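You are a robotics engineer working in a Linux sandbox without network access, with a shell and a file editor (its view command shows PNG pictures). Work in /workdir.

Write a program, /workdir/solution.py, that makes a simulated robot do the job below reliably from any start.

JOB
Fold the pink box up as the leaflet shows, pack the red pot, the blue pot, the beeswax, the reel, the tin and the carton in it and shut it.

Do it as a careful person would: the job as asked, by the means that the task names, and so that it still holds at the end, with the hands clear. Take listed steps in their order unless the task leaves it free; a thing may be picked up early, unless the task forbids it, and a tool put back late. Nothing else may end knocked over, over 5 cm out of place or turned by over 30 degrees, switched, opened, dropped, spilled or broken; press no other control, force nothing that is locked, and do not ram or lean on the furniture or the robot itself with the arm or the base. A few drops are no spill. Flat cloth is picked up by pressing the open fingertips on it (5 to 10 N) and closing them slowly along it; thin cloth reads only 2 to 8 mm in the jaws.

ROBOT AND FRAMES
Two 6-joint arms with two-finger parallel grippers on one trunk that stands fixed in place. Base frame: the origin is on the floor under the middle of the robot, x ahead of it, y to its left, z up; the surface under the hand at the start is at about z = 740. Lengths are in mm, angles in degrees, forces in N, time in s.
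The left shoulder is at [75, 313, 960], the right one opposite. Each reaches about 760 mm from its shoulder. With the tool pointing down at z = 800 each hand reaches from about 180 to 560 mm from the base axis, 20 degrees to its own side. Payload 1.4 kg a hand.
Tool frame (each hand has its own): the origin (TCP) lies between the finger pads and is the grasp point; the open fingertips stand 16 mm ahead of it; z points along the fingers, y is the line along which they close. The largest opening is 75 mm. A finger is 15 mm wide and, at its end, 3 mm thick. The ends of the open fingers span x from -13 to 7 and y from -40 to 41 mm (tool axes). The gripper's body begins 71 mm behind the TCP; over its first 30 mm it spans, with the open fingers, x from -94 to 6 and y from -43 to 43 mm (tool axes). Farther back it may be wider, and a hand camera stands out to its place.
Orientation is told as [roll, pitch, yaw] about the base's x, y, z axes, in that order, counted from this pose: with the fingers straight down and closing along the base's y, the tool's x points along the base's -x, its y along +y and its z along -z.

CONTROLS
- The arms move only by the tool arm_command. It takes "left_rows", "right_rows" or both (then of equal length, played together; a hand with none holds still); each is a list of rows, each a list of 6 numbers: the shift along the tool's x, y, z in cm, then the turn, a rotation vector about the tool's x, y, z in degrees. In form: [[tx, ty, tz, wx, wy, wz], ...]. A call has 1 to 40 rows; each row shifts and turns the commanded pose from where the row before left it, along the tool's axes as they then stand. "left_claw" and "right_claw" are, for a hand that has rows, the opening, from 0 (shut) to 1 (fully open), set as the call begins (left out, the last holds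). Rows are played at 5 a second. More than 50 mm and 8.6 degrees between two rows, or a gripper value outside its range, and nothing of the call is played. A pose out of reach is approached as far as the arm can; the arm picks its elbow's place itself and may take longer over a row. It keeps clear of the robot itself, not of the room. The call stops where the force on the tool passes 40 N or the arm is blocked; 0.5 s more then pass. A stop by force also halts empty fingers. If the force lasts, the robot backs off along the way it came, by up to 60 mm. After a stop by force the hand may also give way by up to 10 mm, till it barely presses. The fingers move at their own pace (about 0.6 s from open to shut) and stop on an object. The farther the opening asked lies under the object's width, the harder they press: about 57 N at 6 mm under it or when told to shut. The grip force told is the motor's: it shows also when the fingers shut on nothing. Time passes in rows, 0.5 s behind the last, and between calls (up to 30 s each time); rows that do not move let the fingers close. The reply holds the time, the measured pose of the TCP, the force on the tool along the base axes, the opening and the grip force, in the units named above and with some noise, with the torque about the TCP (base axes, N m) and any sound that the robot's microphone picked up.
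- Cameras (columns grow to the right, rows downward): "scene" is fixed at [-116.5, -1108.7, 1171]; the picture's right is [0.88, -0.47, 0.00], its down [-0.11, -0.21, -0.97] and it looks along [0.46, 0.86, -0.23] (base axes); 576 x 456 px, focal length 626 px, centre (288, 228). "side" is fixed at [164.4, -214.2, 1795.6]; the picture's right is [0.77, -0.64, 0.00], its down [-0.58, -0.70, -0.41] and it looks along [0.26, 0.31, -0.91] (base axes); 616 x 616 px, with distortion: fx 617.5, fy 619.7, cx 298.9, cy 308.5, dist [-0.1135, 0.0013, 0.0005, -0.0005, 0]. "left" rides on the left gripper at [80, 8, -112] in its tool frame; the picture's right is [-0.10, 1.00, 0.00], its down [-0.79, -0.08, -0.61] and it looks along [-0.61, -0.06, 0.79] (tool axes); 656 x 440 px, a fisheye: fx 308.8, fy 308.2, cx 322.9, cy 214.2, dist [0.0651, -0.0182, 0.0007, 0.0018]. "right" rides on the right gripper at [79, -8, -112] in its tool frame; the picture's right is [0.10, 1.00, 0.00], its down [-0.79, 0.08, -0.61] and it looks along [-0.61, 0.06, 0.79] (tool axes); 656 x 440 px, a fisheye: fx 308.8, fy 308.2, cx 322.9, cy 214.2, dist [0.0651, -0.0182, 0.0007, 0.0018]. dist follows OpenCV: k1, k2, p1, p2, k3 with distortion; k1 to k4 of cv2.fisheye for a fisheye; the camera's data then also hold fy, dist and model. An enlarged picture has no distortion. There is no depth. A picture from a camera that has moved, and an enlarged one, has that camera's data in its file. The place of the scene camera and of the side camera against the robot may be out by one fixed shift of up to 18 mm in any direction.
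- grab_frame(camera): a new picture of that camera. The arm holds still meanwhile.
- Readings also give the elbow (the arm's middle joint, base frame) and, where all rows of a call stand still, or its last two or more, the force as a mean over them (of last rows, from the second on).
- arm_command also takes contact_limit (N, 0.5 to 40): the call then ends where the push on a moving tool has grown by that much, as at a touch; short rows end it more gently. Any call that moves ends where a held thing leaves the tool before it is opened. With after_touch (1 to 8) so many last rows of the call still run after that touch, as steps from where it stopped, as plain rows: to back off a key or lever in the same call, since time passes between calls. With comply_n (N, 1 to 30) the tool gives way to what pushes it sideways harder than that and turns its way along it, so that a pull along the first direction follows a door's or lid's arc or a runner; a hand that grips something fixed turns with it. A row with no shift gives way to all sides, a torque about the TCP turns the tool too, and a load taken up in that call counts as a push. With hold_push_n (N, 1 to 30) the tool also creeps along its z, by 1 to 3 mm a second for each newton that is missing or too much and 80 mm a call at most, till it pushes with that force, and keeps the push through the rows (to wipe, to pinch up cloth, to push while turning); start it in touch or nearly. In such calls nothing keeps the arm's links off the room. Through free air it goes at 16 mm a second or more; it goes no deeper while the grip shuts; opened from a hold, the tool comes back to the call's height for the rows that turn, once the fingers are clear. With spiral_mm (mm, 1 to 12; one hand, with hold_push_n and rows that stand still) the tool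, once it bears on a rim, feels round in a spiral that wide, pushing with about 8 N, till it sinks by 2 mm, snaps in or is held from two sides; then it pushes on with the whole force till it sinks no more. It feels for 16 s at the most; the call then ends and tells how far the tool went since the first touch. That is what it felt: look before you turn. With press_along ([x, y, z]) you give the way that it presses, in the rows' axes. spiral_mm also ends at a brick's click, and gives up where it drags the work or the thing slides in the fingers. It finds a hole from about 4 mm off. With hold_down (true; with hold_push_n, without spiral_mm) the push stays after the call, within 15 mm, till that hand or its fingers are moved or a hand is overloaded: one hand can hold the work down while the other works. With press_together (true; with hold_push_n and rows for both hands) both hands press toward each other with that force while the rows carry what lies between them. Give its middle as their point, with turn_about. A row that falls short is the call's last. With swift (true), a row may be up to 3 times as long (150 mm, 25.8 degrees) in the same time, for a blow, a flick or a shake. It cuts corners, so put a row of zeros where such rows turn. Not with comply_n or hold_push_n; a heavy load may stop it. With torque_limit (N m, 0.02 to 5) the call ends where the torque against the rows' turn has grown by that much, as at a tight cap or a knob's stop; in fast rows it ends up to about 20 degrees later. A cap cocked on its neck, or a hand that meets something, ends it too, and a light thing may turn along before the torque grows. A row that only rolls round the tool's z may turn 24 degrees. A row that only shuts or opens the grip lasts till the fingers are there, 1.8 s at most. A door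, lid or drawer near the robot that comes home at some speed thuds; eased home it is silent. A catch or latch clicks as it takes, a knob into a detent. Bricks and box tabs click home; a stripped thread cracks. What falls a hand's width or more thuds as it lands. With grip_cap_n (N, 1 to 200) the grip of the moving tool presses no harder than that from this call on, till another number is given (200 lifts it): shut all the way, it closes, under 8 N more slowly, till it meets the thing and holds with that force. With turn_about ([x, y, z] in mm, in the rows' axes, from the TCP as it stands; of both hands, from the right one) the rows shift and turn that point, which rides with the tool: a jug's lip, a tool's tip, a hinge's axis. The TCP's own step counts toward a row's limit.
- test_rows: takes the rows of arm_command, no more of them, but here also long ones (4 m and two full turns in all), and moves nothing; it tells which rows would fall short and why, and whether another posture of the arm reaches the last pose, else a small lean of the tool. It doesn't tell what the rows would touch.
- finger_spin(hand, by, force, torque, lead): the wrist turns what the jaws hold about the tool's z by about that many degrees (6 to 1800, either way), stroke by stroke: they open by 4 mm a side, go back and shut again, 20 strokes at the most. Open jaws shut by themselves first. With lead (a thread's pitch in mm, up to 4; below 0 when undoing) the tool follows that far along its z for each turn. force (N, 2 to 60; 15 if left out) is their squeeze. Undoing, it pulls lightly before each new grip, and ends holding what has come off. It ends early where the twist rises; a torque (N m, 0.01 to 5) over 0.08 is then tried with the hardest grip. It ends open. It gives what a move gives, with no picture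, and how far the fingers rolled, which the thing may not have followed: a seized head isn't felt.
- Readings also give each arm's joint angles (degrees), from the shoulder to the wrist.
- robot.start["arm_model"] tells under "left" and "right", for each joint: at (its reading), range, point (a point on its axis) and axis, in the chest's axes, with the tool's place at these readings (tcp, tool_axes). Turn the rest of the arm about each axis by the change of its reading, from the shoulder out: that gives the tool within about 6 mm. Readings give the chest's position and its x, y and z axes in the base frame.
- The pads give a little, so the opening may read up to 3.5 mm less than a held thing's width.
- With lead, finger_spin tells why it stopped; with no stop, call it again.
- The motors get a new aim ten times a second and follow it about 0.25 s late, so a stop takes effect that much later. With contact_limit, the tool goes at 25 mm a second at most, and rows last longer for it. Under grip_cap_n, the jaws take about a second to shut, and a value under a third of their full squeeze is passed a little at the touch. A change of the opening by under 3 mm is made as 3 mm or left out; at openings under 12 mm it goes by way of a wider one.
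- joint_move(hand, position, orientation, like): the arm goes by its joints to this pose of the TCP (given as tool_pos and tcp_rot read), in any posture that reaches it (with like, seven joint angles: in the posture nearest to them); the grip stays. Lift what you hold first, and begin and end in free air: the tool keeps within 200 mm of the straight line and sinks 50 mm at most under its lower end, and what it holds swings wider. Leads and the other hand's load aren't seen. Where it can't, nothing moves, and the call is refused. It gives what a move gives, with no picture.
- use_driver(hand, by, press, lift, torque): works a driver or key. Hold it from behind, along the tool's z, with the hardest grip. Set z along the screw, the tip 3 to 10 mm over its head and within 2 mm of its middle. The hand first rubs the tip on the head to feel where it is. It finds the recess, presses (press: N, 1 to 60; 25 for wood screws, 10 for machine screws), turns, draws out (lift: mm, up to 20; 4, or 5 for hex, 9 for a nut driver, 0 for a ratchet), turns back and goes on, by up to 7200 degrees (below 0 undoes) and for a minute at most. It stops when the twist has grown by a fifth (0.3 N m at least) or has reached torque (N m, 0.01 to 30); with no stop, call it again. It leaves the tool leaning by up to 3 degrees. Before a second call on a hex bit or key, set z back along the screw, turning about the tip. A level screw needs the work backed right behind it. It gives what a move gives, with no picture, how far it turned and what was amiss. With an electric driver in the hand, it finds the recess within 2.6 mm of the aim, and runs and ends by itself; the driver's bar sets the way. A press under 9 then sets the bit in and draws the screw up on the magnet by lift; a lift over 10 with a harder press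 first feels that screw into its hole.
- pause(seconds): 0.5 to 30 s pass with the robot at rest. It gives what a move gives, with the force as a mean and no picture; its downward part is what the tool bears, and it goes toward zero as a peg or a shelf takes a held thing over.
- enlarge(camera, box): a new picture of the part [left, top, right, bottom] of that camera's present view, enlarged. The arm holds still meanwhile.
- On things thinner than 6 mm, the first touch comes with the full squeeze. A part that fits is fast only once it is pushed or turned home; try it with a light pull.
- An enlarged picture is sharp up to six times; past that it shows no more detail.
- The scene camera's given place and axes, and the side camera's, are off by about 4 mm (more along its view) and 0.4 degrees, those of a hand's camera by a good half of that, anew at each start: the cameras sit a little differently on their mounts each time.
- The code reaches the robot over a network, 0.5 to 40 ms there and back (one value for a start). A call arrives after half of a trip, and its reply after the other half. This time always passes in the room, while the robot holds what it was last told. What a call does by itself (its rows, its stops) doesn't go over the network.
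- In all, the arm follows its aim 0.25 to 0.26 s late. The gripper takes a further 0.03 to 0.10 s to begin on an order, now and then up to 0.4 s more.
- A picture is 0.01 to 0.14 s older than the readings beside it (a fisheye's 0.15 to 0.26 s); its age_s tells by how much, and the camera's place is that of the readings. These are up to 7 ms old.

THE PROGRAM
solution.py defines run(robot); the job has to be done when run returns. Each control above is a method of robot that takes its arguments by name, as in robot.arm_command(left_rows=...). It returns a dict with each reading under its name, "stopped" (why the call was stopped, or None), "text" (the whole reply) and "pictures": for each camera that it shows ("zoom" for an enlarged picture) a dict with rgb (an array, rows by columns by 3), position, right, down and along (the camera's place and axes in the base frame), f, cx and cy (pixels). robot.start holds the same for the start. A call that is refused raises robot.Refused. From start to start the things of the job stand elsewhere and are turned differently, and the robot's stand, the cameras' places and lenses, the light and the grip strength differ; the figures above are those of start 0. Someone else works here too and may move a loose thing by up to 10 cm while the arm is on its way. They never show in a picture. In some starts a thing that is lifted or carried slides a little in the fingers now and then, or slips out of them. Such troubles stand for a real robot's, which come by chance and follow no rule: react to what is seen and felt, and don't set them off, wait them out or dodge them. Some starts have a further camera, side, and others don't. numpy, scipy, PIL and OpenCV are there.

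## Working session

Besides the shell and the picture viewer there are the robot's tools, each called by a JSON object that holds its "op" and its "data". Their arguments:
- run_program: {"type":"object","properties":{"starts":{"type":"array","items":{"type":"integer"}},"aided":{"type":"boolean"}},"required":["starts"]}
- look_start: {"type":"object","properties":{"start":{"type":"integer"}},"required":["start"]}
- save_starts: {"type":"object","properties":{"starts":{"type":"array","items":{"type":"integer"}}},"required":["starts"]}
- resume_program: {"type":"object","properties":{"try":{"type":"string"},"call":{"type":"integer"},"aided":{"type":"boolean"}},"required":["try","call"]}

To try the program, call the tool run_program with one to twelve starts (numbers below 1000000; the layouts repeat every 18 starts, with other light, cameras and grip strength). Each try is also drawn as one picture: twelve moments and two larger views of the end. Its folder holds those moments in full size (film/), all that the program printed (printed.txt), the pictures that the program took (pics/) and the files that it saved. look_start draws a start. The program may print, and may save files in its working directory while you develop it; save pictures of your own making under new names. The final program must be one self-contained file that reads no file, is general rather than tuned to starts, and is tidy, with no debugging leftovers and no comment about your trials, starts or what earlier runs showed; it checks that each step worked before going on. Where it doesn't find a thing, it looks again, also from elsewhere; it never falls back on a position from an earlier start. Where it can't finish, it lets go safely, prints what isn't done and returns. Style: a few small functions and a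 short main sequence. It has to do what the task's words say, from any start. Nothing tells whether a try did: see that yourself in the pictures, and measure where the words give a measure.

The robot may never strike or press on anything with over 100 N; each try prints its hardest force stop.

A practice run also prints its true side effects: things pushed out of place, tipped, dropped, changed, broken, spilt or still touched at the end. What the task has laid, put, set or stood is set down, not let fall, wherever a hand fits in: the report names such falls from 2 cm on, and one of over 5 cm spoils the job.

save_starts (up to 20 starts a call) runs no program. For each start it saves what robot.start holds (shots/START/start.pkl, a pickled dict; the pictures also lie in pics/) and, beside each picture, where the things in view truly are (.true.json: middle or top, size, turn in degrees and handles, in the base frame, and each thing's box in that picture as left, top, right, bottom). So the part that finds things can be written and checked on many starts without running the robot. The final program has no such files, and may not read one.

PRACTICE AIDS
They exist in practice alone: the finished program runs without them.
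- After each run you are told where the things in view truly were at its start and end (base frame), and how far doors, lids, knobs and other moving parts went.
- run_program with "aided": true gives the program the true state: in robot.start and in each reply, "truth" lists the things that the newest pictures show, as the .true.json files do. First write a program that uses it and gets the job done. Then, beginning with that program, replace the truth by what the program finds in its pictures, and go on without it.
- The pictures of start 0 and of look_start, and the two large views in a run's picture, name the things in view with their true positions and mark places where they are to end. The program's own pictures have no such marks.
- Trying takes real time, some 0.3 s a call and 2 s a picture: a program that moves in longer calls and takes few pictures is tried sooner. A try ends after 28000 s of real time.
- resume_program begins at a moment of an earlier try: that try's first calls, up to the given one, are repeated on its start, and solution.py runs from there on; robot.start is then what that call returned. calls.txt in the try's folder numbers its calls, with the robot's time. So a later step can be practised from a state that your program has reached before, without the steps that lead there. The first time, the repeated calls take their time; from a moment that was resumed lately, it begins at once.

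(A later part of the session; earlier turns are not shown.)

```bash
cd /workdir && cat dev/a_base.py dev/b_arm.py
```

```text
import re
from itertools import product

import numpy as np
import cv2
from scipy.optimize import least_squares
from scipy.spatial.transform import Rotation as Rot

HANDS = ('left', 'right')
DOWN = np.diag([-1.0, 1.0, -1.0])
TABLE = 740.0
TIP = 16.0
U, V, UP = np.eye(3)


class Failed(Exception):
    pass


def rotv(v):
    return cv2.Rodrigues(np.radians(np.asarray(v, float)))[0]


def vec(R):
    return np.degrees(Rot.from_matrix(R).as_rotvec())


def unit(v):
    return np.asarray(v, float) / np.linalg.norm(v)


def pose(p, R=np.eye(3)):
    T = np.eye(4)
    T[:3, :3], T[:3, 3] = R, p
    return T


def inv(T):
    return pose(-T[:3, :3].T @ T[:3, 3], T[:3, :3].T)


def apply(T, X):
    return np.asarray(X, float) @ T[:3, :3].T + T[:3, 3]


def about(point, v):
    R = rotv(v)
    return pose(point - R @ point, R)


def flat_pose(x, y, yaw):
    return pose([x, y, TABLE], rotv([0, 0, yaw]))


def rpy(r, p, y):
    return Rot.from_euler('xyz', [r, p, y], degrees=True).as_matrix() @ DOWN


def blend(A, B, t):
    return pose(A[:3, 3] + t * (B[:3, 3] - A[:3, 3]), A[:3, :3] @ rotv(t * vec(A[:3, :3].T @ B[:3, :3])))


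def gap(A, B):
    return np.linalg.norm(A[:3, 3] - B[:3, 3]), np.linalg.norm(vec(A[:3, :3].T @ B[:3, :3]))


def read_pose(r, h):
    return pose(r[h + '_tool_pos'], rpy(*r[h + '_tcp_rot']))


def cam_pose(pic):
    return pose(pic['position'], Rot.from_matrix(np.array([pic['right'], pic['down'], pic['along']]).T).as_matrix())


def project(pic, c):
    """Pixels of points given in the camera's frame."""
    x, y, z = c[..., 0], c[..., 1], c[..., 2]
    k = pic.get('dist')
    if pic.get('model') == 'fisheye':
        r = np.hypot(x, y) + 1e-9
        t = np.arctan2(r, z)
        s = t * (1 + t**2 * (k[0] + t**2 * (k[1] + t**2 * (k[2] + t**2 * k[3])))) / r
    else:
        s = 1 / np.maximum(z, 1.0)
        if k is not None:
            r2 = np.minimum((x * x + y * y) * s * s, 1.5)
            s = s * (1 + r2 * (k[0] + r2 * k[1]))
    return np.stack([pic['f'] * x * s + pic['cx'], pic.get('fy', pic['f']) * y * s + pic['cy']], -1)


def tool_at(tip, line, up, camera):
    """The tool's pose from the place between its fingertips, its closing line, the way up its fingers and its camera's side."""
    z = -unit(up)
    y = unit(line - z * np.dot(line, z))
    y = y * np.sign(np.cross(y, z) @ camera)
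    return pose(np.asarray(tip) - TIP * z, np.array([np.cross(y, z), y, z]).T)


def sin(a):
    return np.sin(np.radians(a))


def cos(a):
    return np.cos(np.radians(a))


def turned(a, b, angle):
    return a * cos(angle) + b * sin(angle)


def heading(angle):
    return turned(U, V, angle)


def bearing(d):
    return np.degrees(np.arctan2(d[1], d[0]))


REAL = [0, 1, 3, 4, 5, 6]
LAG = np.array([0.15, 0.85, 0.55, 0.4, 0.42, 0.4])
STIFF = np.array([70, 70, 70, 11, 11, 10.0])
NO_PUSH = np.zeros(6)


class Arm:
    """One arm: its chain of joints, its calibration and the command it follows."""

    def __init__(self, start, name):
        m, chest = start['arm_model'][name], np.array(start['chest position'])
        self.name = name
        self.q0 = np.array(m['at'])[REAL]
        self.lo, self.hi = np.array(m['range'])[REAL].T
        self.points = np.array(m['point'])[REAL] + chest
        self.axes = np.array([unit(a) for a in np.array(m['axis'])[REAL]])
        self.T0 = pose(np.array(m['tcp']) + chest, Rot.from_matrix(np.array(m['tool_axes']).T).as_matrix())
        self.offset, self.seat = np.zeros(6), np.eye(4)
        self.side = 1 if name == 'left' else -1
        self.mount = self.told_mount = inv(read_pose(start, name)) @ cam_pose(start['pictures'][name])
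        self.read(start)
        self.resync()

    def chain(self, q):
        T, pts, axs = np.eye(4), np.empty((6, 3)), np.empty((6, 3))
        for i, d in enumerate(q - self.q0):
            pts[i], axs[i] = apply(T, self.points[i]), T[:3, :3] @ self.axes[i]
            T = T @ about(self.points[i], self.axes[i] * d)
        return T @ self.T0, pts, axs

    def solve(self, T, q, margin=0.0):
        q = np.array(q, float)
        for _ in range(30):
            F, pts, axs = self.chain(q)
            e = np.r_[T[:3, 3] - F[:3, 3], 200 * cv2.Rodrigues(T[:3, :3] @ F[:3, :3].T)[0].ravel()]
            if np.linalg.norm(e) < 0.05:
                break
            J = np.vstack([np.cross(axs, F[:3, 3] - pts).T, 200 * axs.T])
            d = np.degrees(J.T @ np.linalg.solve(J @ J.T + 20 * np.eye(6), e))
            q = np.clip(q + d / max(1, np.abs(d).max() / 25), self.lo + margin, self.hi - margin)
        return q, np.linalg.norm(e)

    def sag(self, q):
        T, pts, axs = self.chain(q)
        lever = np.cross(apply(T, [-35, 0, -100]) - pts, [0, 0, -1])
        return (lever * axs).sum(1) * np.array([0, 0, 0, 0.006, 0.007, 0])

    def true(self, q):
        return self.seat @ self.chain(q + self.offset + self.sag(q))[0]

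    def eye(self, q=None):
        return self.true(self.q if q is None else q) @ self.mount

    def joints(self, T, seed, margin=3.0):
        q, err = self.solve(inv(self.seat) @ T, seed + self.offset, margin)
        return q - self.offset - self.sag(q), err

    def posture(self, T, margin=3.0):
        """Joint angles for a pose, however far off it is, or None."""
        out = T[:2, 3] - self.points[0][:2]
        for roll in (0, 75, -75):
            q, err = self.joints(T, np.array([np.degrees(np.arctan2(out[1], out[0])), 45, 85, 50, 90, roll]), margin)
            if err < 1:
                return q

    def eased(self, T):
        """The pose, leaned about the fingertips toward the arm's foot by as little as brings it within reach."""
        tip = apply(T, TIP * UP)
        for lean in range(0, 13, 2):
            leaned = about(tip, lean * unit(np.cross(UP, self.points[0] - tip))) @ T
            if self.posture(leaned) is not None:
                if lean: print('   eased', self.name, lean, T[:3, 3].round())
                return leaned
        raise Failed(f'the {self.name} hand does not reach {T[:3, 3].round()}')

    def read(self, r):
        self.q = self.solve(read_pose(r, self.name), np.array(r[self.name + '_joint angles'])[REAL], -5)[0]
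        self.force = np.array(r.get(self.name + '_mean force', r[self.name + '_wrist_force']))
        self.opening = r[self.name + '_opening']

    def resync(self):
        self.aim, self.lead, self.push, self.adrift = self.q.copy(), np.zeros(6), NO_PUSH, True

    def give(self, q):
        """Degrees that the joints give per newton at the fingertips."""
        T, pts, axs = self.chain(q)
        return np.degrees(np.hstack([np.cross(axs, apply(T, [0, 0, TIP]) - pts), axs]) / 1000 / STIFF[:, None])

    def command(self, aim, lead, push):
        return self.chain(aim + lead + self.give(aim) @ push)[0]

    def bearable(self, q, push):
        """The push, lessened so that the command stays near enough to the tool not to count as blocked."""
        far = gap(self.command(q, 0, push), self.chain(q)[0])[0] if push.any() else 0
        return push * min(1, 86 / (far + 1e-6))

    @property
    def load(self):
        """The force that the fingertips exert, from how far the joints are held back."""
        G, w = self.give(self.q), 1 / (LAG + 0.2)
        return np.linalg.lstsq(G[:, :3] * w[:, None], (self.aim + G @ self.push - self.q) * w, rcond=None)[0]

    @property
    def now(self):
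        return self.true(self.q)

    @property
    def goal(self):
        return self.true(self.aim)

    def rows(self, path):
        """Rows that lead through the joint path, ahead of it by the joints' friction."""
        rows, states, aim, lead = [], [], self.aim, self.lead
        last = self.command(aim, lead, self.push)
        for q, push in path:
            lead = np.clip(lead + 3 * (q - aim), -LAG, LAG)
            aim, T = q, self.command(q, lead, push)
            D, last = inv(last) @ T, T
            rows.append([float(x) for x in np.r_[D[:3, 3] / 10, vec(D[:3, :3])]])
            states.append((aim, lead, push))
        return rows, states


class Bot:
    def __init__(self, robot):
        self.robot, self.reply, self.held, self.box, self.clicks = robot, robot.start, None, None, 0
        self.arms, self.hands = {h: Arm(robot.start, h) for h in HANDS}, HANDS

    def take(self, reply):
        self.reply = reply
        self.clicks += reply.get('heard', '').count('click')
        for a in self.arms.values():
            a.read(reply)

    def plan(self, ways, step, turn):
        paths = {h: [(self.arms[h].aim, self.arms[h].push)] for h in ways}
        for i in range(max(map(len, ways.values()))):
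            legs, n = {}, 1
            for h, way in ways.items():
                w, (q, push) = way[min(i, len(way) - 1)], paths[h][-1]
                B, end = w if isinstance(w, tuple) else (w, NO_PUSH)
                B = B if self.arms[h].joints(B, q)[1] < 3 else self.arms[h].eased(B)
                legs[h] = self.arms[h].true(q), B, push, np.r_[end, NO_PUSH][:6]
                d, a = gap(*legs[h][:2])
                n = max(n, int(np.ceil(max(d / step, a / turn, np.linalg.norm(end[:3] - push[:3]) / 1.5) - 0.05)))
            for h, (A, B, push, end) in legs.items():
                for t in np.arange(1, n + 1) / n:
                    q, err = self.arms[h].joints(blend(A, B, t), paths[h][-1][0])
                    paths[h].append((q, self.arms[h].bearable(q, push + t * (end - push))))
                if err > 3:
                    raise Failed(f'the {h} hand does not reach {B[:3, 3].round()} ({err:.0f}, {q.round()})')
        return {h: p[1:] for h, p in paths.items()}

    def split(self, paths):
        """The joint paths, with more steps where one would be too long for a row."""
        while True:
            rows = np.array([self.arms[h].rows(p)[0] for h, p in paths.items()])
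            parts = np.ceil((np.linalg.norm(rows.reshape(len(rows), -1, 2, 3), axis=3) / [4.9, 8.4]).max((0, 2)) + 1e-6).astype(int)
            if parts.max() == 1:
                return paths
            paths = {h: [(a[0] + (b[0] - a[0]) * t, a[1] + (b[1] - a[1]) * t)
                         for a, b, n in zip([(self.arms[h].aim, self.arms[h].push)] + p, p, parts) for t in np.arange(1, n + 1) / n]
                     for h, p in paths.items()}

    def play(self, paths, hold=0, **options):
        """Play joint paths; False if force or reach stopped them. A stop slackens both arms, so a hand that holds the box presses anew."""
        paths = {h: p + p[-1:] * hold for h, p in paths.items()}
        while all(paths.values()):
            paths = self.split(paths)
            made = {h: self.arms[h].rows(p[:40]) for h, p in paths.items()}
            r = self.robot.arm_command(**{h + '_rows': rows for h, (rows, _) in made.items()}, **options)
            self.take(r)
            stop, short = r['stopped'] or '', [k for k in r if 'out of reach' in k]
            for h, arm in self.arms.items():
                if stop or any(k.startswith(h) for k in short):
                    arm.resync()
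                elif h in made:
                    arm.aim, arm.lead, arm.push = made[h][1][-1]
            if stop or short: print('   stop:', stop[:70], [(k, r[k]) for k in short])
            if stop and self.held and self.held[0] not in paths:
                self.go(**{self.held[0]: (self.arms[self.held[0]].now, self.held[1])})
            slip = re.search(r'row (\d+).*left the tool', stop)
            if (stop or short) and not slip:
                return False
            paths = {h: p[int(slip[1]) if slip else 40:] for h, p in paths.items()}
        return True

    def go(self, step=36, turn=6, **kw):
        ways = {h: kw.pop(h) for h in HANDS if h in kw}
        ways = {h: w if isinstance(w, list) else [w] for h, w in ways.items()}
        return self.play(self.plan(ways, step, turn), **kw)

    def swing(self, **kw):
        """Through free air, by the joints."""
        ends = {h: self.arms[h].posture(self.arms[h].eased(kw.pop(h))) for h in HANDS if h in kw}
        n = 1
        while True:
            paths = {h: list(np.linspace(self.arms[h].aim, q, n + 1)) for h, q in ends.items()}
            poses = [[self.arms[h].chain(q)[0] for q in p] for h, p in paths.items()]
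            worst = max(max(d / 36, a / 6) for p in poses for d, a in map(gap, p, p[1:]))
            if worst <= 1:
                return self.play({h: [(q, NO_PUSH) for q in p[1:]] for h, p in paths.items()}, **kw)
            n = max(n + 1, int(n * worst))

    def anchor(self, h):
        """In free air, make the robot's own command the one that is known here."""
        arm = self.arms[h]
        if arm.adrift:
            T = arm.chain(arm.aim)[0]
            turn = Rot.from_matrix(T[:3, :3] @ DOWN).as_euler('xyz', degrees=True)
            try:
                self.take(self.robot.joint_move(hand=h, position=T[:3, 3].tolist(), orientation=turn.tolist()))
            except self.robot.Refused:
                return
            arm.lead, arm.push, arm.adrift = np.zeros(6), NO_PUSH, False

    def picture(self, h):
        self.last = self.robot.grab_frame(camera=h)
        return self.last['pictures'][h]
```

```bash
cd /workdir && cat dev/g_lid.py dev/z_main.py; cat mk.sh
```

```text
def grip_front(bot):
    h = bot.front
    at = lambda z, f=0: finger(bot, np.array([0, -78.5, z]), V, UP, near(bot), 0, -f * UP)
    reach(bot, h, at(100), 28)
    move(bot, h, [at(60), at(27)], step=15)
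    move(bot, h, at(27), 0, hold=3)
    move(bot, h, at(27, 6))
    bot.held = h, at(27, 6)[1]
    report(bot, 'gripped', bot.box, [h])


def free_front(bot):
    h = bot.front
    at = lambda z: finger(bot, np.array([0, -78.5, z]), V, UP, near(bot))
    bot.held = None
    move(bot, h, at(27), 28, hold=2)
    move(bot, h, [at(62), finger(bot, np.array([0, -140, 70]), V, turned(UP, -V, 20), near(bot))], step=20)


def steer(bot, goals, more, tries=3):
    """Go to waypoints against loads that are only roughly known; `more` gathers the push that makes up for the lag."""
    for i in range(tries):
        bot.go(step=8, **{h: (T, push + more[h]) for h, (T, push) in goals.items()})
        late = [bot.arms[h] for h, (T, _) in goals.items() if gap(bot.arms[h].now, T)[0] > 1.8]
        for arm in late:
            push = more[arm.name] + 0.7 * np.linalg.solve(arm.give(arm.aim), arm.aim - arm.q)
            more[arm.name] = push * min(1, 30 / gap(arm.command(arm.aim, 0, push), arm.chain(arm.aim)[0])[0])
        if not late:
            break
    report(bot, f'  steer {i}', bot.box, list(goals))


def on_lid(back, lid, s, off=0.0):
    return apply(panel_poses({'back': back, 'lid': lid})['lid'], [0, 129.5 + s, -off])


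def on_flap(back, lid, flap, r):
    return apply(panel_poses({'back': back, 'lid': lid, 'flap': flap})['flap'], [0, 283 + r, 0])


def behind_lid(bot, tip, slope, f=0.0):
    """A waypoint for the shut fingers that push the lid up from below, the lid standing at slope."""
    side = turned(V, near(bot), np.clip(95 - slope, 0, 20))
    return finger(bot, tip, side, turned(UP, side, np.clip(150 - slope, 0, 62)), near(bot), 0, f * turned(UP, -V, slope))


def lid_path(bot, slope=0):
    """Waypoints that push the lid up from the slope it has."""
    steps = ((24, 14, 140), (36, 21, 130), (48, 27, 125), (60, 32, 115), (70, 36, 100), (82, 34, 75))
    return [behind_lid(bot, on_lid(b, l, s), b + l, b / 40) for b, l, s in steps if b + l > slope]


def push_lid(bot):
    """While one hand holds the front wall, the other pushes the lid up from behind, and the back wall with it."""
    h, back, lid = bot.back, bot.angles['back'], bot.angles['lid']
    park(bot, h)
    grip_front(bot)
    if back + lid < 25:
        reach(bot, h, behind_lid(bot, np.array([0, 335, 90]), 0), 0)
        move(bot, h, [behind_lid(bot, np.array([0, v, z]), 0) for v, z in ((330, 12), (297, 7))], step=15)
        way = [behind_lid(bot, on_flap(b, l, bot.angles['flap'], 14), b + l, 0.5) for b, l in ((8, 4), (16, 9))]
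    else:
        reach(bot, h, behind_lid(bot, np.array([0, 310, 110]), 40), 0)
        way = [behind_lid(bot, on_lid(back, lid, 125, 20), back + lid)]
    move(bot, h, way + lid_path(bot, back + lid), step=12, hold=1)
    report(bot, 'upright', bot.box)


def raise_back(bot):
    for _ in range(3):
        push_lid(bot)
        move(bot, bot.back, [T for T, _ in lid_path(bot)[-2:0:-1]] + [behind_lid(bot, np.array([0, 310, 110]), 40)], step=15)
        park(bot, bot.back)
        free_front(bot)
        look(bot, bot.front, -20, ['back lid'])
        if bot.angles['back'] > 25:
            bot.hands = [bot.front]
            return
    raise Failed('the back wall does not stand')


def astride(bot, slope, back, press=2.5, stop=0.0, off=0.0):
    """A waypoint with one finger on the lid and the other behind the back wall."""
    heel = apply(panel_poses({'back': back})['back'], [0, 81.5 + 39, 0])
    toe = min((on_lid(back, slope - back, s) for s in range(55, 90)), key=lambda p: abs(np.linalg.norm(p - heel) - 76))
    line = unit(toe - heel)
    up = np.cross(line, U)
    return finger(bot, heel + off * up, line, up, near(bot), -37.5, press * turned(UP, -V, slope) - stop * V)


def ahead(bot, v, z, force=(0, 0, 0), lean=42):
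    """A waypoint for the shut fingers that lean in from the front."""
    return finger(bot, np.array([0, v, z]), V, turned(UP, -V, lean), near(bot), 0, force)


def lag(bot, h, way):
    """How far the hand stands behind this waypoint, along the box."""
    return (apply(bot.arms[h].now, TIP * UP) - apply(way[0], TIP * UP)) @ bot.box[:3, 1]


def clamp(bot, steps):
    """Clamp the box between the finger at its back and the other hand; gives the shift of the former against the model."""
    front = lambda f: ahead(bot, -85.2, 30, f * V)
    move(bot, bot.front, [ahead(bot, -140, 35), front(0.7)], 0, step=15)
    for slope, back, f, off in steps:
        way = astride(bot, slope, back, 2.4, f, off)
        bot.go(step=8, hold=1, **{bot.back: way, bot.front: front(f + 0.7)}, **claw(bot.back, 75))
        report(bot, 'clamp', bot.box)
    bot.box = bot.box @ pose(lag(bot, bot.front, front(0)) * V)
    return pose(lag(bot, bot.back, astride(bot, slope, back)) * bot.box[:3, 1])


def tuck_flap(bot, shift, deeper):
    """Bend the flap in with a finger and lead it down behind the front wall, while the other hand lowers the lid and takes the push."""
    h, guide, box, more = bot.back, bot.front, bot.box, dict.fromkeys(HANDS, NO_PUSH)

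    def backing(slope, press=2.6, stop=0.0):
        T, push = astride(bot, slope, 90, press, stop)
        return shift @ box @ inv(bot.box) @ T, push

    steer(bot, {h: backing(154), guide: ahead(bot, -91, 30)}, more)
    move(bot, guide, [ahead(bot, -135, 35), ahead(bot, -125, 92, lean=-3)], step=15)
    for slope, v, z, lean, f in ((154, -108, 91, -3, 0), (155, -96, 87, -3, 1), (155, -86, 83, 0, 2), (155, -77, 80, 10, 3), (156, -70, 77, 22, 3.5),
                                 (159, -69, 71, 32, 3.5), (163, -69, 63, 40, 3), (167, -71, 56, 42, 3), (170, -73, 55, 42, 2.5), (173, -82, 60, 42, 0)):
        steer(bot, {h: backing(slope, 2.6 + 0.5 * f * (slope < 158), 0.9 * f), guide: ahead(bot, v + deeper * (v > -75), z, f * V, lean)}, more)
        bot.box = box @ pose(lag(bot, h, backing(slope)) * V)
        stuck = bot.arms[h].now[2, 3] > backing(slope)[0][2, 3] + 7
        if stuck:
            move(bot, h, backing(152), step=8)
            break
    move(bot, guide, [ahead(bot, -130, 85), ahead(bot, -150, 115)], step=15)
    report(bot, 'left', bot.box)
    return not stuck


def flap_juts(bot):
    """How far the flap shows beyond the line of the front wall's foot, which is taken from the wall's bare end."""
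    h = bot.front
    reach(bot, h, finger(bot, np.array([0, -112, 110]), V, turned(UP, near(bot), 8), near(bot)), 75, hold=2)
    pic = bot.picture(h)
    keep(bot, 'flap', h, pic)
    X, rgb = overhead(pic, pose(TABLE * UP) @ inv(bot.box) @ bot.arms[h].eye(), (0, -85), 95, 0.5)
    u, card = X[:, 0, 0] * near(bot)[0], cv2.morphologyEx(np.uint8(pink(rgb)), cv2.MORPH_OPEN, np.ones((3, 3)))[:, 90:]
    edge, end = card.argmax(1) * 0.5, u[card[:, :130].any(1)].max()
    middle = np.abs(u - end + 80) < 35
    line = np.polyval(np.polyfit(u[middle], edge[middle], 1), u)
    print('   juts', keep.n, np.median((edge - line)[np.abs(u - end + 9) < 5]))
    return np.median((edge - line)[np.abs(u - end + 9) < 5])


def shut_lid(bot):
    h = bot.back
    push_lid(bot)
    free_front(bot)
    steps = ((135, 70, 0, 10), (135, 70, 0, 0), (142, 82, 1.5, 0), (148, 90, 3, 0), (154, 90, 3, 0))
    for deeper in (0, 2, 4, 0):
        if tuck_flap(bot, clamp(bot, steps), deeper) and flap_juts(bot) < 3.5:
            break
        move(bot, h, astride(bot, 154, 86), step=8)
        steps = steps[-1:]
    else:
        raise Failed('the flap does not go in')
    for press, stop in ((7, 1), (11, 2)):
        move(bot, h, astride(bot, 181, 89, press, stop), hold=1)
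        report(bot, f'push {press}', bot.box, [h])
    move(bot, h, [pose(bot.box[:3, :3] @ d) @ bot.arms[h].now for d in (3 * V + 4 * UP, 40 * V + 50 * UP, 150 * V + 90 * UP)], step=15)
    report(bot, 'off', bot.box, [h])
    park(bot, h)
    bot.angles.update(back=88, lid=93, flap=87)
    look(bot, bot.front, 0, ['lid'], near(bot), 230)
    if bot.angles['lid'] < 80:
        raise Failed('the lid does not stay shut')


def find_box(bot, shots=()):
    """Calibrate both arms on the flat blank and note where it lies."""
    for stances in (SIGHTS, SURVEYS[:2] + SIGHTS, SIGHTS):
        shots = list(shots)
        for stance in stances:
            shift = 0 if bot.box is None else np.clip(0.6 * apply(bot.box, [0, 70, 0])[1] - 15, -130, 130)
            stand(bot, stance, shift, left_claw=0, right_claw=0)
            shots += sight(bot)
        if min(sum(shot[0] == h for shot in shots) for h in HANDS) > 2:
            worst = calibrate(bot, bot.shots[:1] + [shots])
            print('calibrated', len(shots), round(worst, 1), bot.box[:2, 3], round(bearing(bot.box[:, 0]), 1), truth(bot.last)[0])
            if worst < 5:
                if truth(bot.last)[0]: bot.delta = bot.box @ inv(true_box(bot.last))
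                return bot.shots.append(shots)
        shots = []
    raise Failed('the box is not to be seen')


def find_all(bot):
    find_box(bot, sight(bot, bot.robot.start['pictures']))
    maps = [bare_table(bot, *view) for view in survey(bot, bot.goods)]
    bot.spots, bot.room = maps[0][0], np.max([room for _, room in maps], 0)
    way = np.sign(bot.box[0, 0])
    bot.back, bot.front = HANDS[::int(way)]
    bot.home = flat_pose(385, -40 * way, 90 - 90 * way)


def lay_out(bot):
    """Make room, and slide the blank to where both hands can work on it."""
    for _ in range(7):
        clear_table(bot)
        far, askew = gap(bot.box, bot.home)
        if far < 14 and askew < 4:
            return
        drag(bot, bot.home)
        find_box(bot)
    raise Failed('the box does not slide into reach')


STEPS = [('found', find_all), ('cleared', clear_table), ('laid', lay_out), ('sides', fold_sides), ('fears', lambda bot: fold_ears(bot, bot.front, 'fear')), ('bears', lambda bot: fold_ears(bot, bot.back, 'bear')),
         ('tray', fold_front), ('edges', fold_lid_edges), ('gathered', gather), ('open', raise_back),
         ('packed', lambda bot: [pack(bot, g) for g in bot.goods]), ('done', shut_lid)]


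def run(robot):
    names = [n for n, _ in STEPS]
    if FROM:
        bot = resume(robot, *FROM)
    else:
        bot = Bot(Counted(robot))
        bot.goods, bot.shots, bot.spots, bot.angles = goods(), [], None, dict.fromkeys([*NAMES, 'roll'], 0.0)
    try:
        for name, step in STEPS[names.index({'raised': 'bears', 'wings': 'tray'}.get(FROM[1], FROM[1])) + 1 if FROM else 0:names.index(UPTO) + 1]:
            step(bot)
            checkpoint(bot, name)
    except (Failed, robot.Refused) as e:
        print('FAILED', e)
#!/bin/bash
# mk.sh [upto] [run checkpoint]
cd /workdir/dev; cat a_base.py b_arm.py c_box.py c2_find.py c5_fit.py d_dev.py c3_cal.py c4_goods.py d2_look.py f_sk.py g_lid.py h_pack.py z_main.py > ../solution.py
if [ -n "$2" ]; then F="('$2', '$3')"; else F=None; fi
printf "\n\nUPTO, FROM = '${1:-done}', $F\n" >> ../solution.py
[ -n "$4" ] && cat "$4" >> ../solution.py
python3 -m py_compile ../solution.py
```

```bash
cd /workdir && cat dev/h_pack.py dev/c4_goods.py
```

```text
LEANS = (25, 32, 39, 46)
CARRY, SLIDE = 62.0, 12.0
PLATE = np.array([(190.0, y, z) for y in range(-420, 421, 20) for z in (845, 865, 885)])
OUTLINE = np.array([(*(a + t * (np.array(b) - a)), CARD / 2, i) for i, (_, _, _, outline, _) in enumerate(PANELS.values())
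                    for a, b in zip(np.array(outline), outline[1:] + outline[:1]) for t in np.linspace(0, 1, 2 + int(np.linalg.norm(b - a) / 8))])


def outline(bot, box=None):
    return apply(bot.box if box is None else box, place(stack(bot.angles), OUTLINE[:, :3], OUTLINE[:, 3].astype(int)))


def distance(P, Q):
    return np.linalg.norm(np.atleast_2d(P)[:, None, :2] - Q[:, :2], axis=2).min(1)


def in_box(bot, spots):
    return apply(inv(bot.box), np.c_[np.atleast_2d(spots), np.zeros(len(np.atleast_2d(spots)))])[:, :2].T


def boxed(bot, good):
    return np.abs(in_box(bot, good.spot)).max() < 72


def obstacles(bot, good):
    points = np.vstack([PLATE, outline(bot)] + [g.hull() for g in bot.goods if g is not good])
    return points[points[:, 2] > TABLE + 8]


def clearance(points, T, opening):
    """How far the points stay from the hand's fingers, body and camera."""
    x, y, z = apply(inv(T), points).T
    d = np.minimum(TIP - z, 100)
    hand = np.max([-d, x - 6.5, 0.76 * (-x - 5.5 - 0.85 * d), np.abs(y) - opening / 2 - np.maximum(3 + 0.13 * d, 0.4 * d - 4), -z - 200], 0)
    return min(hand.min(), np.sqrt((x - 86)**2 + (y / 1.3)**2 + (z + 120)**2).min() - 21)


class Clasp:
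    """A way to hold a thing: by which hand, where its camera points and how far the hand leans that way."""

    def __init__(self, good, h, toward, lean):
        self.h, self.toward, self.lean = h, toward, lean
        self.width = 2 * good.half[int(abs(cos(toward - good.yaw)) > 0.7)]

    def at(self, spot, lift=0.0, back=0.0, toward=None):
        side = heading(self.toward if toward is None else toward)
        up = turned(UP, side, self.lean)
        tip = np.array([*spot, TABLE + lift + 10]) + up * (back - (7.5 - 5.5 * sin(self.lean)) / cos(self.lean))
        return tool_at(tip, np.cross(UP, side), up, side)

    def fits(self, bot, points, spot, toward, room):
        poses = [self.at(spot, lift, back, toward) for lift, back in ((0, 0), (CARRY, 0), (0, 45), (CARRY, 35))]
        return (np.linalg.norm(spot - bot.arms[self.h].points[0][:2]) < 535 + 200 * sin(self.lean)
                and all(clearance(points, T, self.width + room) > 3 for T in poses) and all(reaches(bot, self.h, T, 3.5) for T in poses))


def homeward(bot, h, spot):
    return bearing(bot.arms[h].points[0][:2] - spot)


def clasps(bot, good, hands, leans=LEANS):
    points = obstacles(bot, good)
    for lean in leans:
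        for h in sorted(hands, key=lambda h: h != bot.front):
            home = homeward(bot, h, good.spot)
            for toward in sorted(home + np.arange(-75, 76, 15) if good.round else good.yaw + np.arange(0, 360, 90), key=lambda t: -cos(t - home)):
                clasp = Clasp(good, h, toward, lean)
                if clasp.fits(bot, points, good.spot, toward, 20):
                    yield clasp


def berth(bot, good):
    """The free place in the box that is nearest to the thing's own."""
    places = good.place + np.mgrid[-70:71:2, -100:101:2].reshape(2, -1).T
    spots = apply(bot.box, np.c_[places, np.zeros(len(places))])[:, :2]
    cost = np.linalg.norm(places - good.place, axis=1) + 20 * np.maximum(np.abs(places - [0, 7]) + good.half - [62, 65], 0).sum(1)
    for g in bot.goods:
        if g is not good and boxed(bot, g):
            cost += 10 * np.maximum(good.half[1] + 5 - g.beyond(spots - SLIDE * bot.box[:2, 1] - g.spot, g.yaw), 0)
    return spots[cost.argmin()]


def into_box(bot, good):
    """The clasp, spot and heading that take the thing straight to its place in the box, or None."""
    if in_box(bot, good.spot)[1, 0] < 35 or boxed(bot, good):
        for clasp in clasps(bot, good, [bot.front], LEANS[:1]):
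            if clasp.width == 2 * good.half[0]:
                return clasp, berth(bot, good), bearing(-bot.box[:, 1])


def onto_table(bot, good, barred):
    """The clasp, free spot and heading that bring the thing nearest to the front of the box."""
    points, (u, v) = obstacles(bot, good), in_box(bot, bot.spots)
    free = (bot.room > 36) & ~barred & (distance(bot.spots, np.array([g.spot for g in bot.goods if g is not good])) > 72)
    free &= (distance(bot.spots, points) > 44) & ((np.abs(u) > 80) | (np.abs(v - 120) > 210))
    order = [i for i in np.argsort(np.linalg.norm(bot.spots - apply(bot.home, [0, -135, 0])[:2], axis=1)) if free[i]]
    for clasp in clasps(bot, good, bot.hands):
        for spot in bot.spots[order]:
            home = homeward(bot, clasp.h, spot)
            ways = home + np.array([0, 30, -30, 60, -60])
            if not good.round:
                ways = sorted(ways, key=lambda t: abs(cos(homeward(bot, bot.front, spot) - good.yaw - t + clasp.toward)))
            for toward in ways:
                if clasp.fits(bot, points, spot, toward, 12):
                    return clasp, spot, toward


def survey(bot, wanted):
    """Look over the table, from one place after another, till the wanted things are found; the tin is what is left when the others are."""
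    views, wanted = [], sorted(wanted, key=lambda g: g.colour is None)
    for stance in SURVEYS:
        stand(bot, stance, left_claw=1, right_claw=1)
        views += [(bot.picture(h), arm.eye()) for h, arm in bot.arms.items()]
        keep(bot, 'survey', 'left', views[-2][0]), keep(bot, 'survey', 'right', views[-1][0])
        while wanted and spot_good(bot, wanted[0], views, (520, 0), 420, 2.5):
            wanted.pop(0)
        if not wanted:
            return views
    raise Failed(f'the {wanted[0].name} is not to be seen')


def sight_good(bot, good, clasp):
    """Look at the thing from over it; True if it lies where it was thought to."""
    h, arm, spot, yaw = clasp.h, bot.arms[clasp.h], good.spot, good.yaw
    park(bot, other(h))
    for lift, back in ((90, 35), (55, 35), (40, 110)):
        T = clasp.at(spot, lift, back)
        if reaches(bot, h, T, 3.5):
            reach(bot, h, T, 75, hold=1)
            views = [(bot.picture(h), arm.eye())]
            keep(bot, 'item', h, views[0][0], name=good.name)
            if spot_good(bot, good, views, spot, 130, 1.5, CARD * boxed(bot, good)):
                return np.linalg.norm(good.spot - spot) < 12 and (good.round or abs(sin(good.yaw - yaw)) < 0.2)
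    survey(bot, [good])
    return False


def carry(bot, good, clasp, goal, toward, floor):
    """Take the thing up and set it down at goal, or back where it lay if that place is blocked; True if it stayed in the fingers."""
    h, arm, origin = clasp.h, bot.arms[clasp.h], (good.spot, clasp.toward, CARD * boxed(bot, good))
    holding = lambda: abs(arm.opening + 1 - clasp.width) < 6
    at = lambda z, back=0: clasp.at(spot, level + z, back, way)
    spot, way, level = origin
    move(bot, h, at(10, 45), clasp.width + 20, step=25)
    if move(bot, h, [at(0, 25), at(0)], step=12, hold=1) and gap(arm.now, at(0))[0] < 8:
        move(bot, h, at(0), 0, hold=5, grip_cap_n=25)
    report(bot, f'took {good.name} {h} {clasp.toward:.0f} {clasp.lean}', bot.box, [h])
    via = [clasp.at(apply(bot.box, [0, -10, 0])[:2], CARRY, 0, toward)] * bool(floor)
    for place in ((goal, toward, floor), origin):
        up = at(CARRY - level)
        spot, way, level = place
        short = pose(-SLIDE * bot.box[:3, 1] * bool(level))
        for leg, step in (([up], 20), (via + [short @ at(CARRY - level)], 25), ([short @ at(12), short @ at(3), at(0)], 8)):
            if holding():
                move(bot, h, leg, step=step, hold=1)
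                good.spot = apply(arm.now @ inv(clasp.at((0, 0), level)), TABLE * UP)[:2]
        if not holding() or gap(arm.now, at(0))[0] < 15:
            break
    done = holding()
    report(bot, f'down {done}', bot.box, [h])
    move(bot, h, arm.goal, max(arm.opening, clasp.width) + 9, hold=2, grip_cap_n=200)
    move(bot, h, [at(CARRY, back) for back in (0, 35)] if done else pose([0, 0, max(0, TABLE + 90 - arm.goal[2, 3])]) @ arm.goal, step=20)
    good.yaw += way - clasp.toward
    return done


def draw_in(bot, good):
    """Slide a thing that can't be taken where it lies toward the nearer arm, under a fingertip."""
    h = min(bot.hands, key=lambda h: np.linalg.norm(good.spot - bot.arms[h].points[0][:2]))
    clasp, home = Clasp(good, h, homeward(bot, h, good.spot), LEANS[-1]), heading(homeward(bot, h, good.spot))
    lean = np.interp(np.linalg.norm(good.spot - bot.arms[h].points[0][:2]), (560, 700), (20, 57))
    up, side = turned(UP, home, lean), np.cross(home, UP) * bot.arms[h].side
    at = lambda s, z, f=0: (tool_at(np.array([*good.spot, TABLE + good.height + 1 + z]) + s * home, np.cross(up, side), up, side), f * (0.3 * home * (s > 5) - UP))
    if sight_good(bot, good, clasp):
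        move(bot, h, at(30, 45), 0, step=20)
        move(bot, h, [at(-4, 12), at(-4, 0), at(-4, 0, 5), at(6, 0, 5), at(32, 0, 5), at(32, 0), at(45, 45)], step=10)
        report(bot, 'drawn', bot.box, [h])
        good.spot = good.spot + 28 * home[:2]
        sight_good(bot, good, clasp)


def shift(bot, good, plan, floor=0.0):
    """Carry out a plan, unless a close look shows that the thing lies elsewhere."""
    if plan is None:
        return draw_in(bot, good)
    clasp, goal, toward = plan
    yaw = good.yaw
    if sight_good(bot, good, clasp):
        clasp.toward += 0 if good.round else (good.yaw - yaw + 90) % 180 - 90
        if clasp.fits(bot, obstacles(bot, good), good.spot, clasp.toward, 14) and not carry(bot, good, clasp, goal, toward, floor):
            sight_good(bot, good, clasp)


def in_the_way(bot, spots, reach):
    """Whether things at these spots would meet the blank as it is slid home, or the hands as they fold it there."""
    u, v = apply(inv(bot.home), np.c_[spots, np.zeros(len(spots))]).T[:2]
    hit = np.any([(np.abs(u) < w + reach) & (v > a - reach) & (v < b + reach) for w, a, b in ((150, -150, 150), (135, 0, 290), (100, -300, 385))], 0)
    gaps = [distance(spots, outline(bot, blend(bot.box, bot.home, t))) for t in np.linspace(0, 1, 13)]
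    return hit | (np.min(gaps, 0) < np.minimum(reach + 15, gaps[0] - 3))


def clear_table(bot):
    barred = in_the_way(bot, bot.spots, 30) | (distance(bot.spots, outline(bot)) < 45)
    for _ in range(16):
        stray = [g for g in bot.goods if in_the_way(bot, g.spot[None], g.half[0])[0]]
        if not stray:
            return
        plans = ((g, onto_table(bot, g, barred)) for g in stray)
        shift(bot, *next((p for p in plans if p[1]), (stray[0], None)))
    raise Failed('the table is not clear for folding')


def gather(bot):
    """Lay the things where the hand at the box's front gets at them once the lid stands."""
    u, v = in_box(bot, bot.spots)
    bot.room[(u * near(bot)[0] < 70) & (np.abs(u) < 125) & (np.abs(v + 15) < 165)] = 99
    for _ in range(20):
        far = [g for g in bot.goods if not into_box(bot, g)]
        if not far:
            return
        plans = ((g, onto_table(bot, g, v > 30)) for g in far)
        shift(bot, *next((p for p in plans if p[1]), (far[0], None)))
    raise Failed('the things are not within reach of the box')


def pack(bot, good):
    """Put the thing in the box, and look whether it stands there in its place."""
    for attempt in range(8):
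        plan = into_box(bot, good)
        if plan:
            shift(bot, good, plan, CARD)
        elif not boxed(bot, good):
            shift(bot, good, onto_table(bot, good, in_box(bot, bot.spots)[1] > 20))
        view = look(bot, bot.front, -20, ['back lid'])
        if boxed(bot, good) and not spot_good(bot, good, [view], good.spot, 60, 1.5, CARD):
            sight_good(bot, good, Clasp(good, bot.front, bearing(-bot.box[:, 1]), LEANS[0]))
        neat = np.linalg.norm(good.spot - berth(bot, good)) < 8 and (good.round or abs(sin(good.yaw - bearing(bot.box[:, 0]))) < 0.25)
        if boxed(bot, good) and (neat or attempt > 2 or not into_box(bot, good)):
            return
    raise Failed(f'the {good.name} is not in the box')


class Good:
    """A thing to pack: half its length and width, its height, its colour, its place in the box and where it lies."""

    def __init__(self, name, half, height, colour, place):
        self.name, self.half, self.height, self.colour, self.place = name, np.array(half, float), height, colour, place
        self.round, self.spot, self.yaw = half[0] == half[1], None, 0.0

    def beyond(self, d, yaw):
        """How far the offsets d from its middle lie outside its footprint."""
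        if self.round:
            return np.linalg.norm(d, axis=-1) - self.half[0]
        return (np.abs(d @ rotv([0, 0, yaw])[:2, :2]) - self.half).max(-1)

    def hull(self, margin=0.0):
        rim = np.array([heading(a)[:2] for a in range(0, 360, 20)])
        rim *= self.half + margin if self.round else 1 / np.abs(rim / (self.half + margin)).max(1)[:, None]
        return np.array([(*p, TABLE + z) for p in self.spot + rim @ rotv([0, 0, self.yaw])[:2, :2].T for z in (9 - margin, self.height + margin)])


def goods():
    return [Good('red pot', (19, 19), 22, (0.84, -0.41, -0.43), (32, 52)),
            Good('blue pot', (19, 19), 22, (-0.36, -0.11, 0.47), (-30, 52)),
            Good('beeswax', (18.7, 18.7), 18, (0.38, 0.1, -0.48), (-32, 11)),
            Good('reel', (23, 23), 20, (0.03, -0.25, 0.22), (24, 9)),
            Good('tin', (17.5, 17.5), 19, None, (37, -32)),
            Good('carton', (25, 17), 21, (-0.11, 0.32, -0.21), (-24, -28))]


def chroma(rgb):
    mean = rgb.mean(-1, keepdims=True)
    return (rgb - mean) / (mean + 12)


def tint(rgb, colour):
    c, k = chroma(rgb), np.array(colour, np.float32)
    along = c @ k / (k @ k)
    across = np.linalg.norm(c - along[..., None] * k, axis=-1) / np.linalg.norm(k)
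    return np.clip(2.2 * (along - across) - 0.6, 0, 1)


def mean_over(image, weights):
    return cv2.filter2D(image, -1, (weights / np.abs(weights).sum()).astype(np.float32), borderType=cv2.BORDER_CONSTANT)


def rim_score(rgb, d, cell):
    """How well the picture's edges run along the tin's rim and its label's."""
    r = np.linalg.norm(d, axis=2)
    slope = np.gradient(cv2.GaussianBlur(np.log(rgb.mean(2) + 10), (0, 0), 1.2 / cell), cell)
    slope, out = slope[0] + 1j * slope[1], (d[..., 0] + 1j * d[..., 1]) / (r + 1e-9)
    line, rims = slope**2 / (np.abs(slope)**2 + 0.006**2), (np.abs(r - 12.7) < 1.3) | (np.abs(r - 17.5) < 1.3)
    other = np.max([tint(rgb, g.colour) for g in goods() if g.colour] + [rgb.max(2) < 50], 0).astype(np.float32)
    return 0.7 * (mean_over(line.real, rims * (out**2).real) + mean_over(line.imag, rims * (out**2).imag)) - 4 * mean_over(other, r < 18)


def likeness(good, pic, C, centre, half, cell, floor):
    """Places round centre, how much the picture looks like the thing standing at each, and its turn there."""
    n = int(39 / cell)
    (X, top), (_, foot) = (overhead(pic, C, centre, half + n * cell, cell, floor + z) for z in (good.height, 2))
    d = cell * (np.indices((2 * n + 1, 2 * n + 1)).transpose(1, 2, 0) - n)
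    r, yaws = np.linalg.norm(d, axis=2), np.arange(0, 180, 180 if good.round else 6)
    if good.name == 'tin':
        scores = [rim_score(top, d, cell)]
    elif good.name == 'reel':
        scores = [mean_over(tint(top, good.colour), r < 12) - 1.6 * mean_over(tint(top, good.colour), np.abs(r - 18) < 4)]
    else:
        face = tint(top, good.colour)
        solid, label = np.minimum(face, tint(foot, good.colour)), 0.4 * good.round * mean_over(face, r < 11)
        label += 0.25 * (not good.round)
        scores = [mean_over(face, np.abs(out + 2.7) < 2.3) - mean_over(solid, np.abs(out - 3.5) < 2.5) - label for out in (good.beyond(d, a) for a in yaws)]
    steep = np.linalg.norm(X - C[:3, 3], axis=2) < 2.2 * (C[2, 3] - floor - good.height)
    return [a[n:-n, n:-n] for a in (X[..., :2], np.max(scores, 0) * steep, yaws[np.argmax(scores, 0)])]


def spot_good(bot, good, views, centre, half, cell, floor=0.0):
    """Note where the views show the thing; False if they don't."""
    finds = []
    for pic, C in views:
        X, score, yaw = likeness(good, pic, C, centre, half, cell, TABLE + floor)
        for g in bot.goods:
            if g is not good and g.spot is not None and good.name == 'tin':
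                score[np.linalg.norm(X - g.spot, axis=2) < 22] = 0
        i = np.unravel_index(score.argmax(), score.shape)
        finds.append((score[i], X[i], float(yaw[i])))
    score, spot, yaw = max(finds, key=lambda f: f[0])
    print(f'   {good.name} {score:.2f}', spot, yaw, 'was', good.spot, true_spot(bot, good))
    found = score > (0.38 if good.colour else 0.5)
    if found:
        good.spot, good.yaw = spot, yaw
    return found


def bare_table(bot, pic, C, cell=4):
    """Places on the table and the room round each that the picture shows to be free of all but the things to pack."""
    X, rgb = overhead(pic, C, (450, 0), 460, cell)
    slope = np.hypot(*np.gradient(cv2.GaussianBlur(np.log(rgb.mean(2) + 10), (0, 0), 0.8), cell))
    bare = (slope < 0.008) & (rgb.mean(2) > 70) & (np.linalg.norm(chroma(rgb), axis=2) < 0.3)
    for g in bot.goods:
        if g.spot is not None:
            bare |= np.linalg.norm(X[..., :2] - g.spot - 0.04 * (g.spot - C[:2, 3]), axis=2) < g.half[0] + 20
    return X[::3, ::3, :2].reshape(-1, 2), cell * cv2.distanceTransform(bare.astype(np.uint8), cv2.DIST_L2, 5)[::3, ::3].ravel()
```

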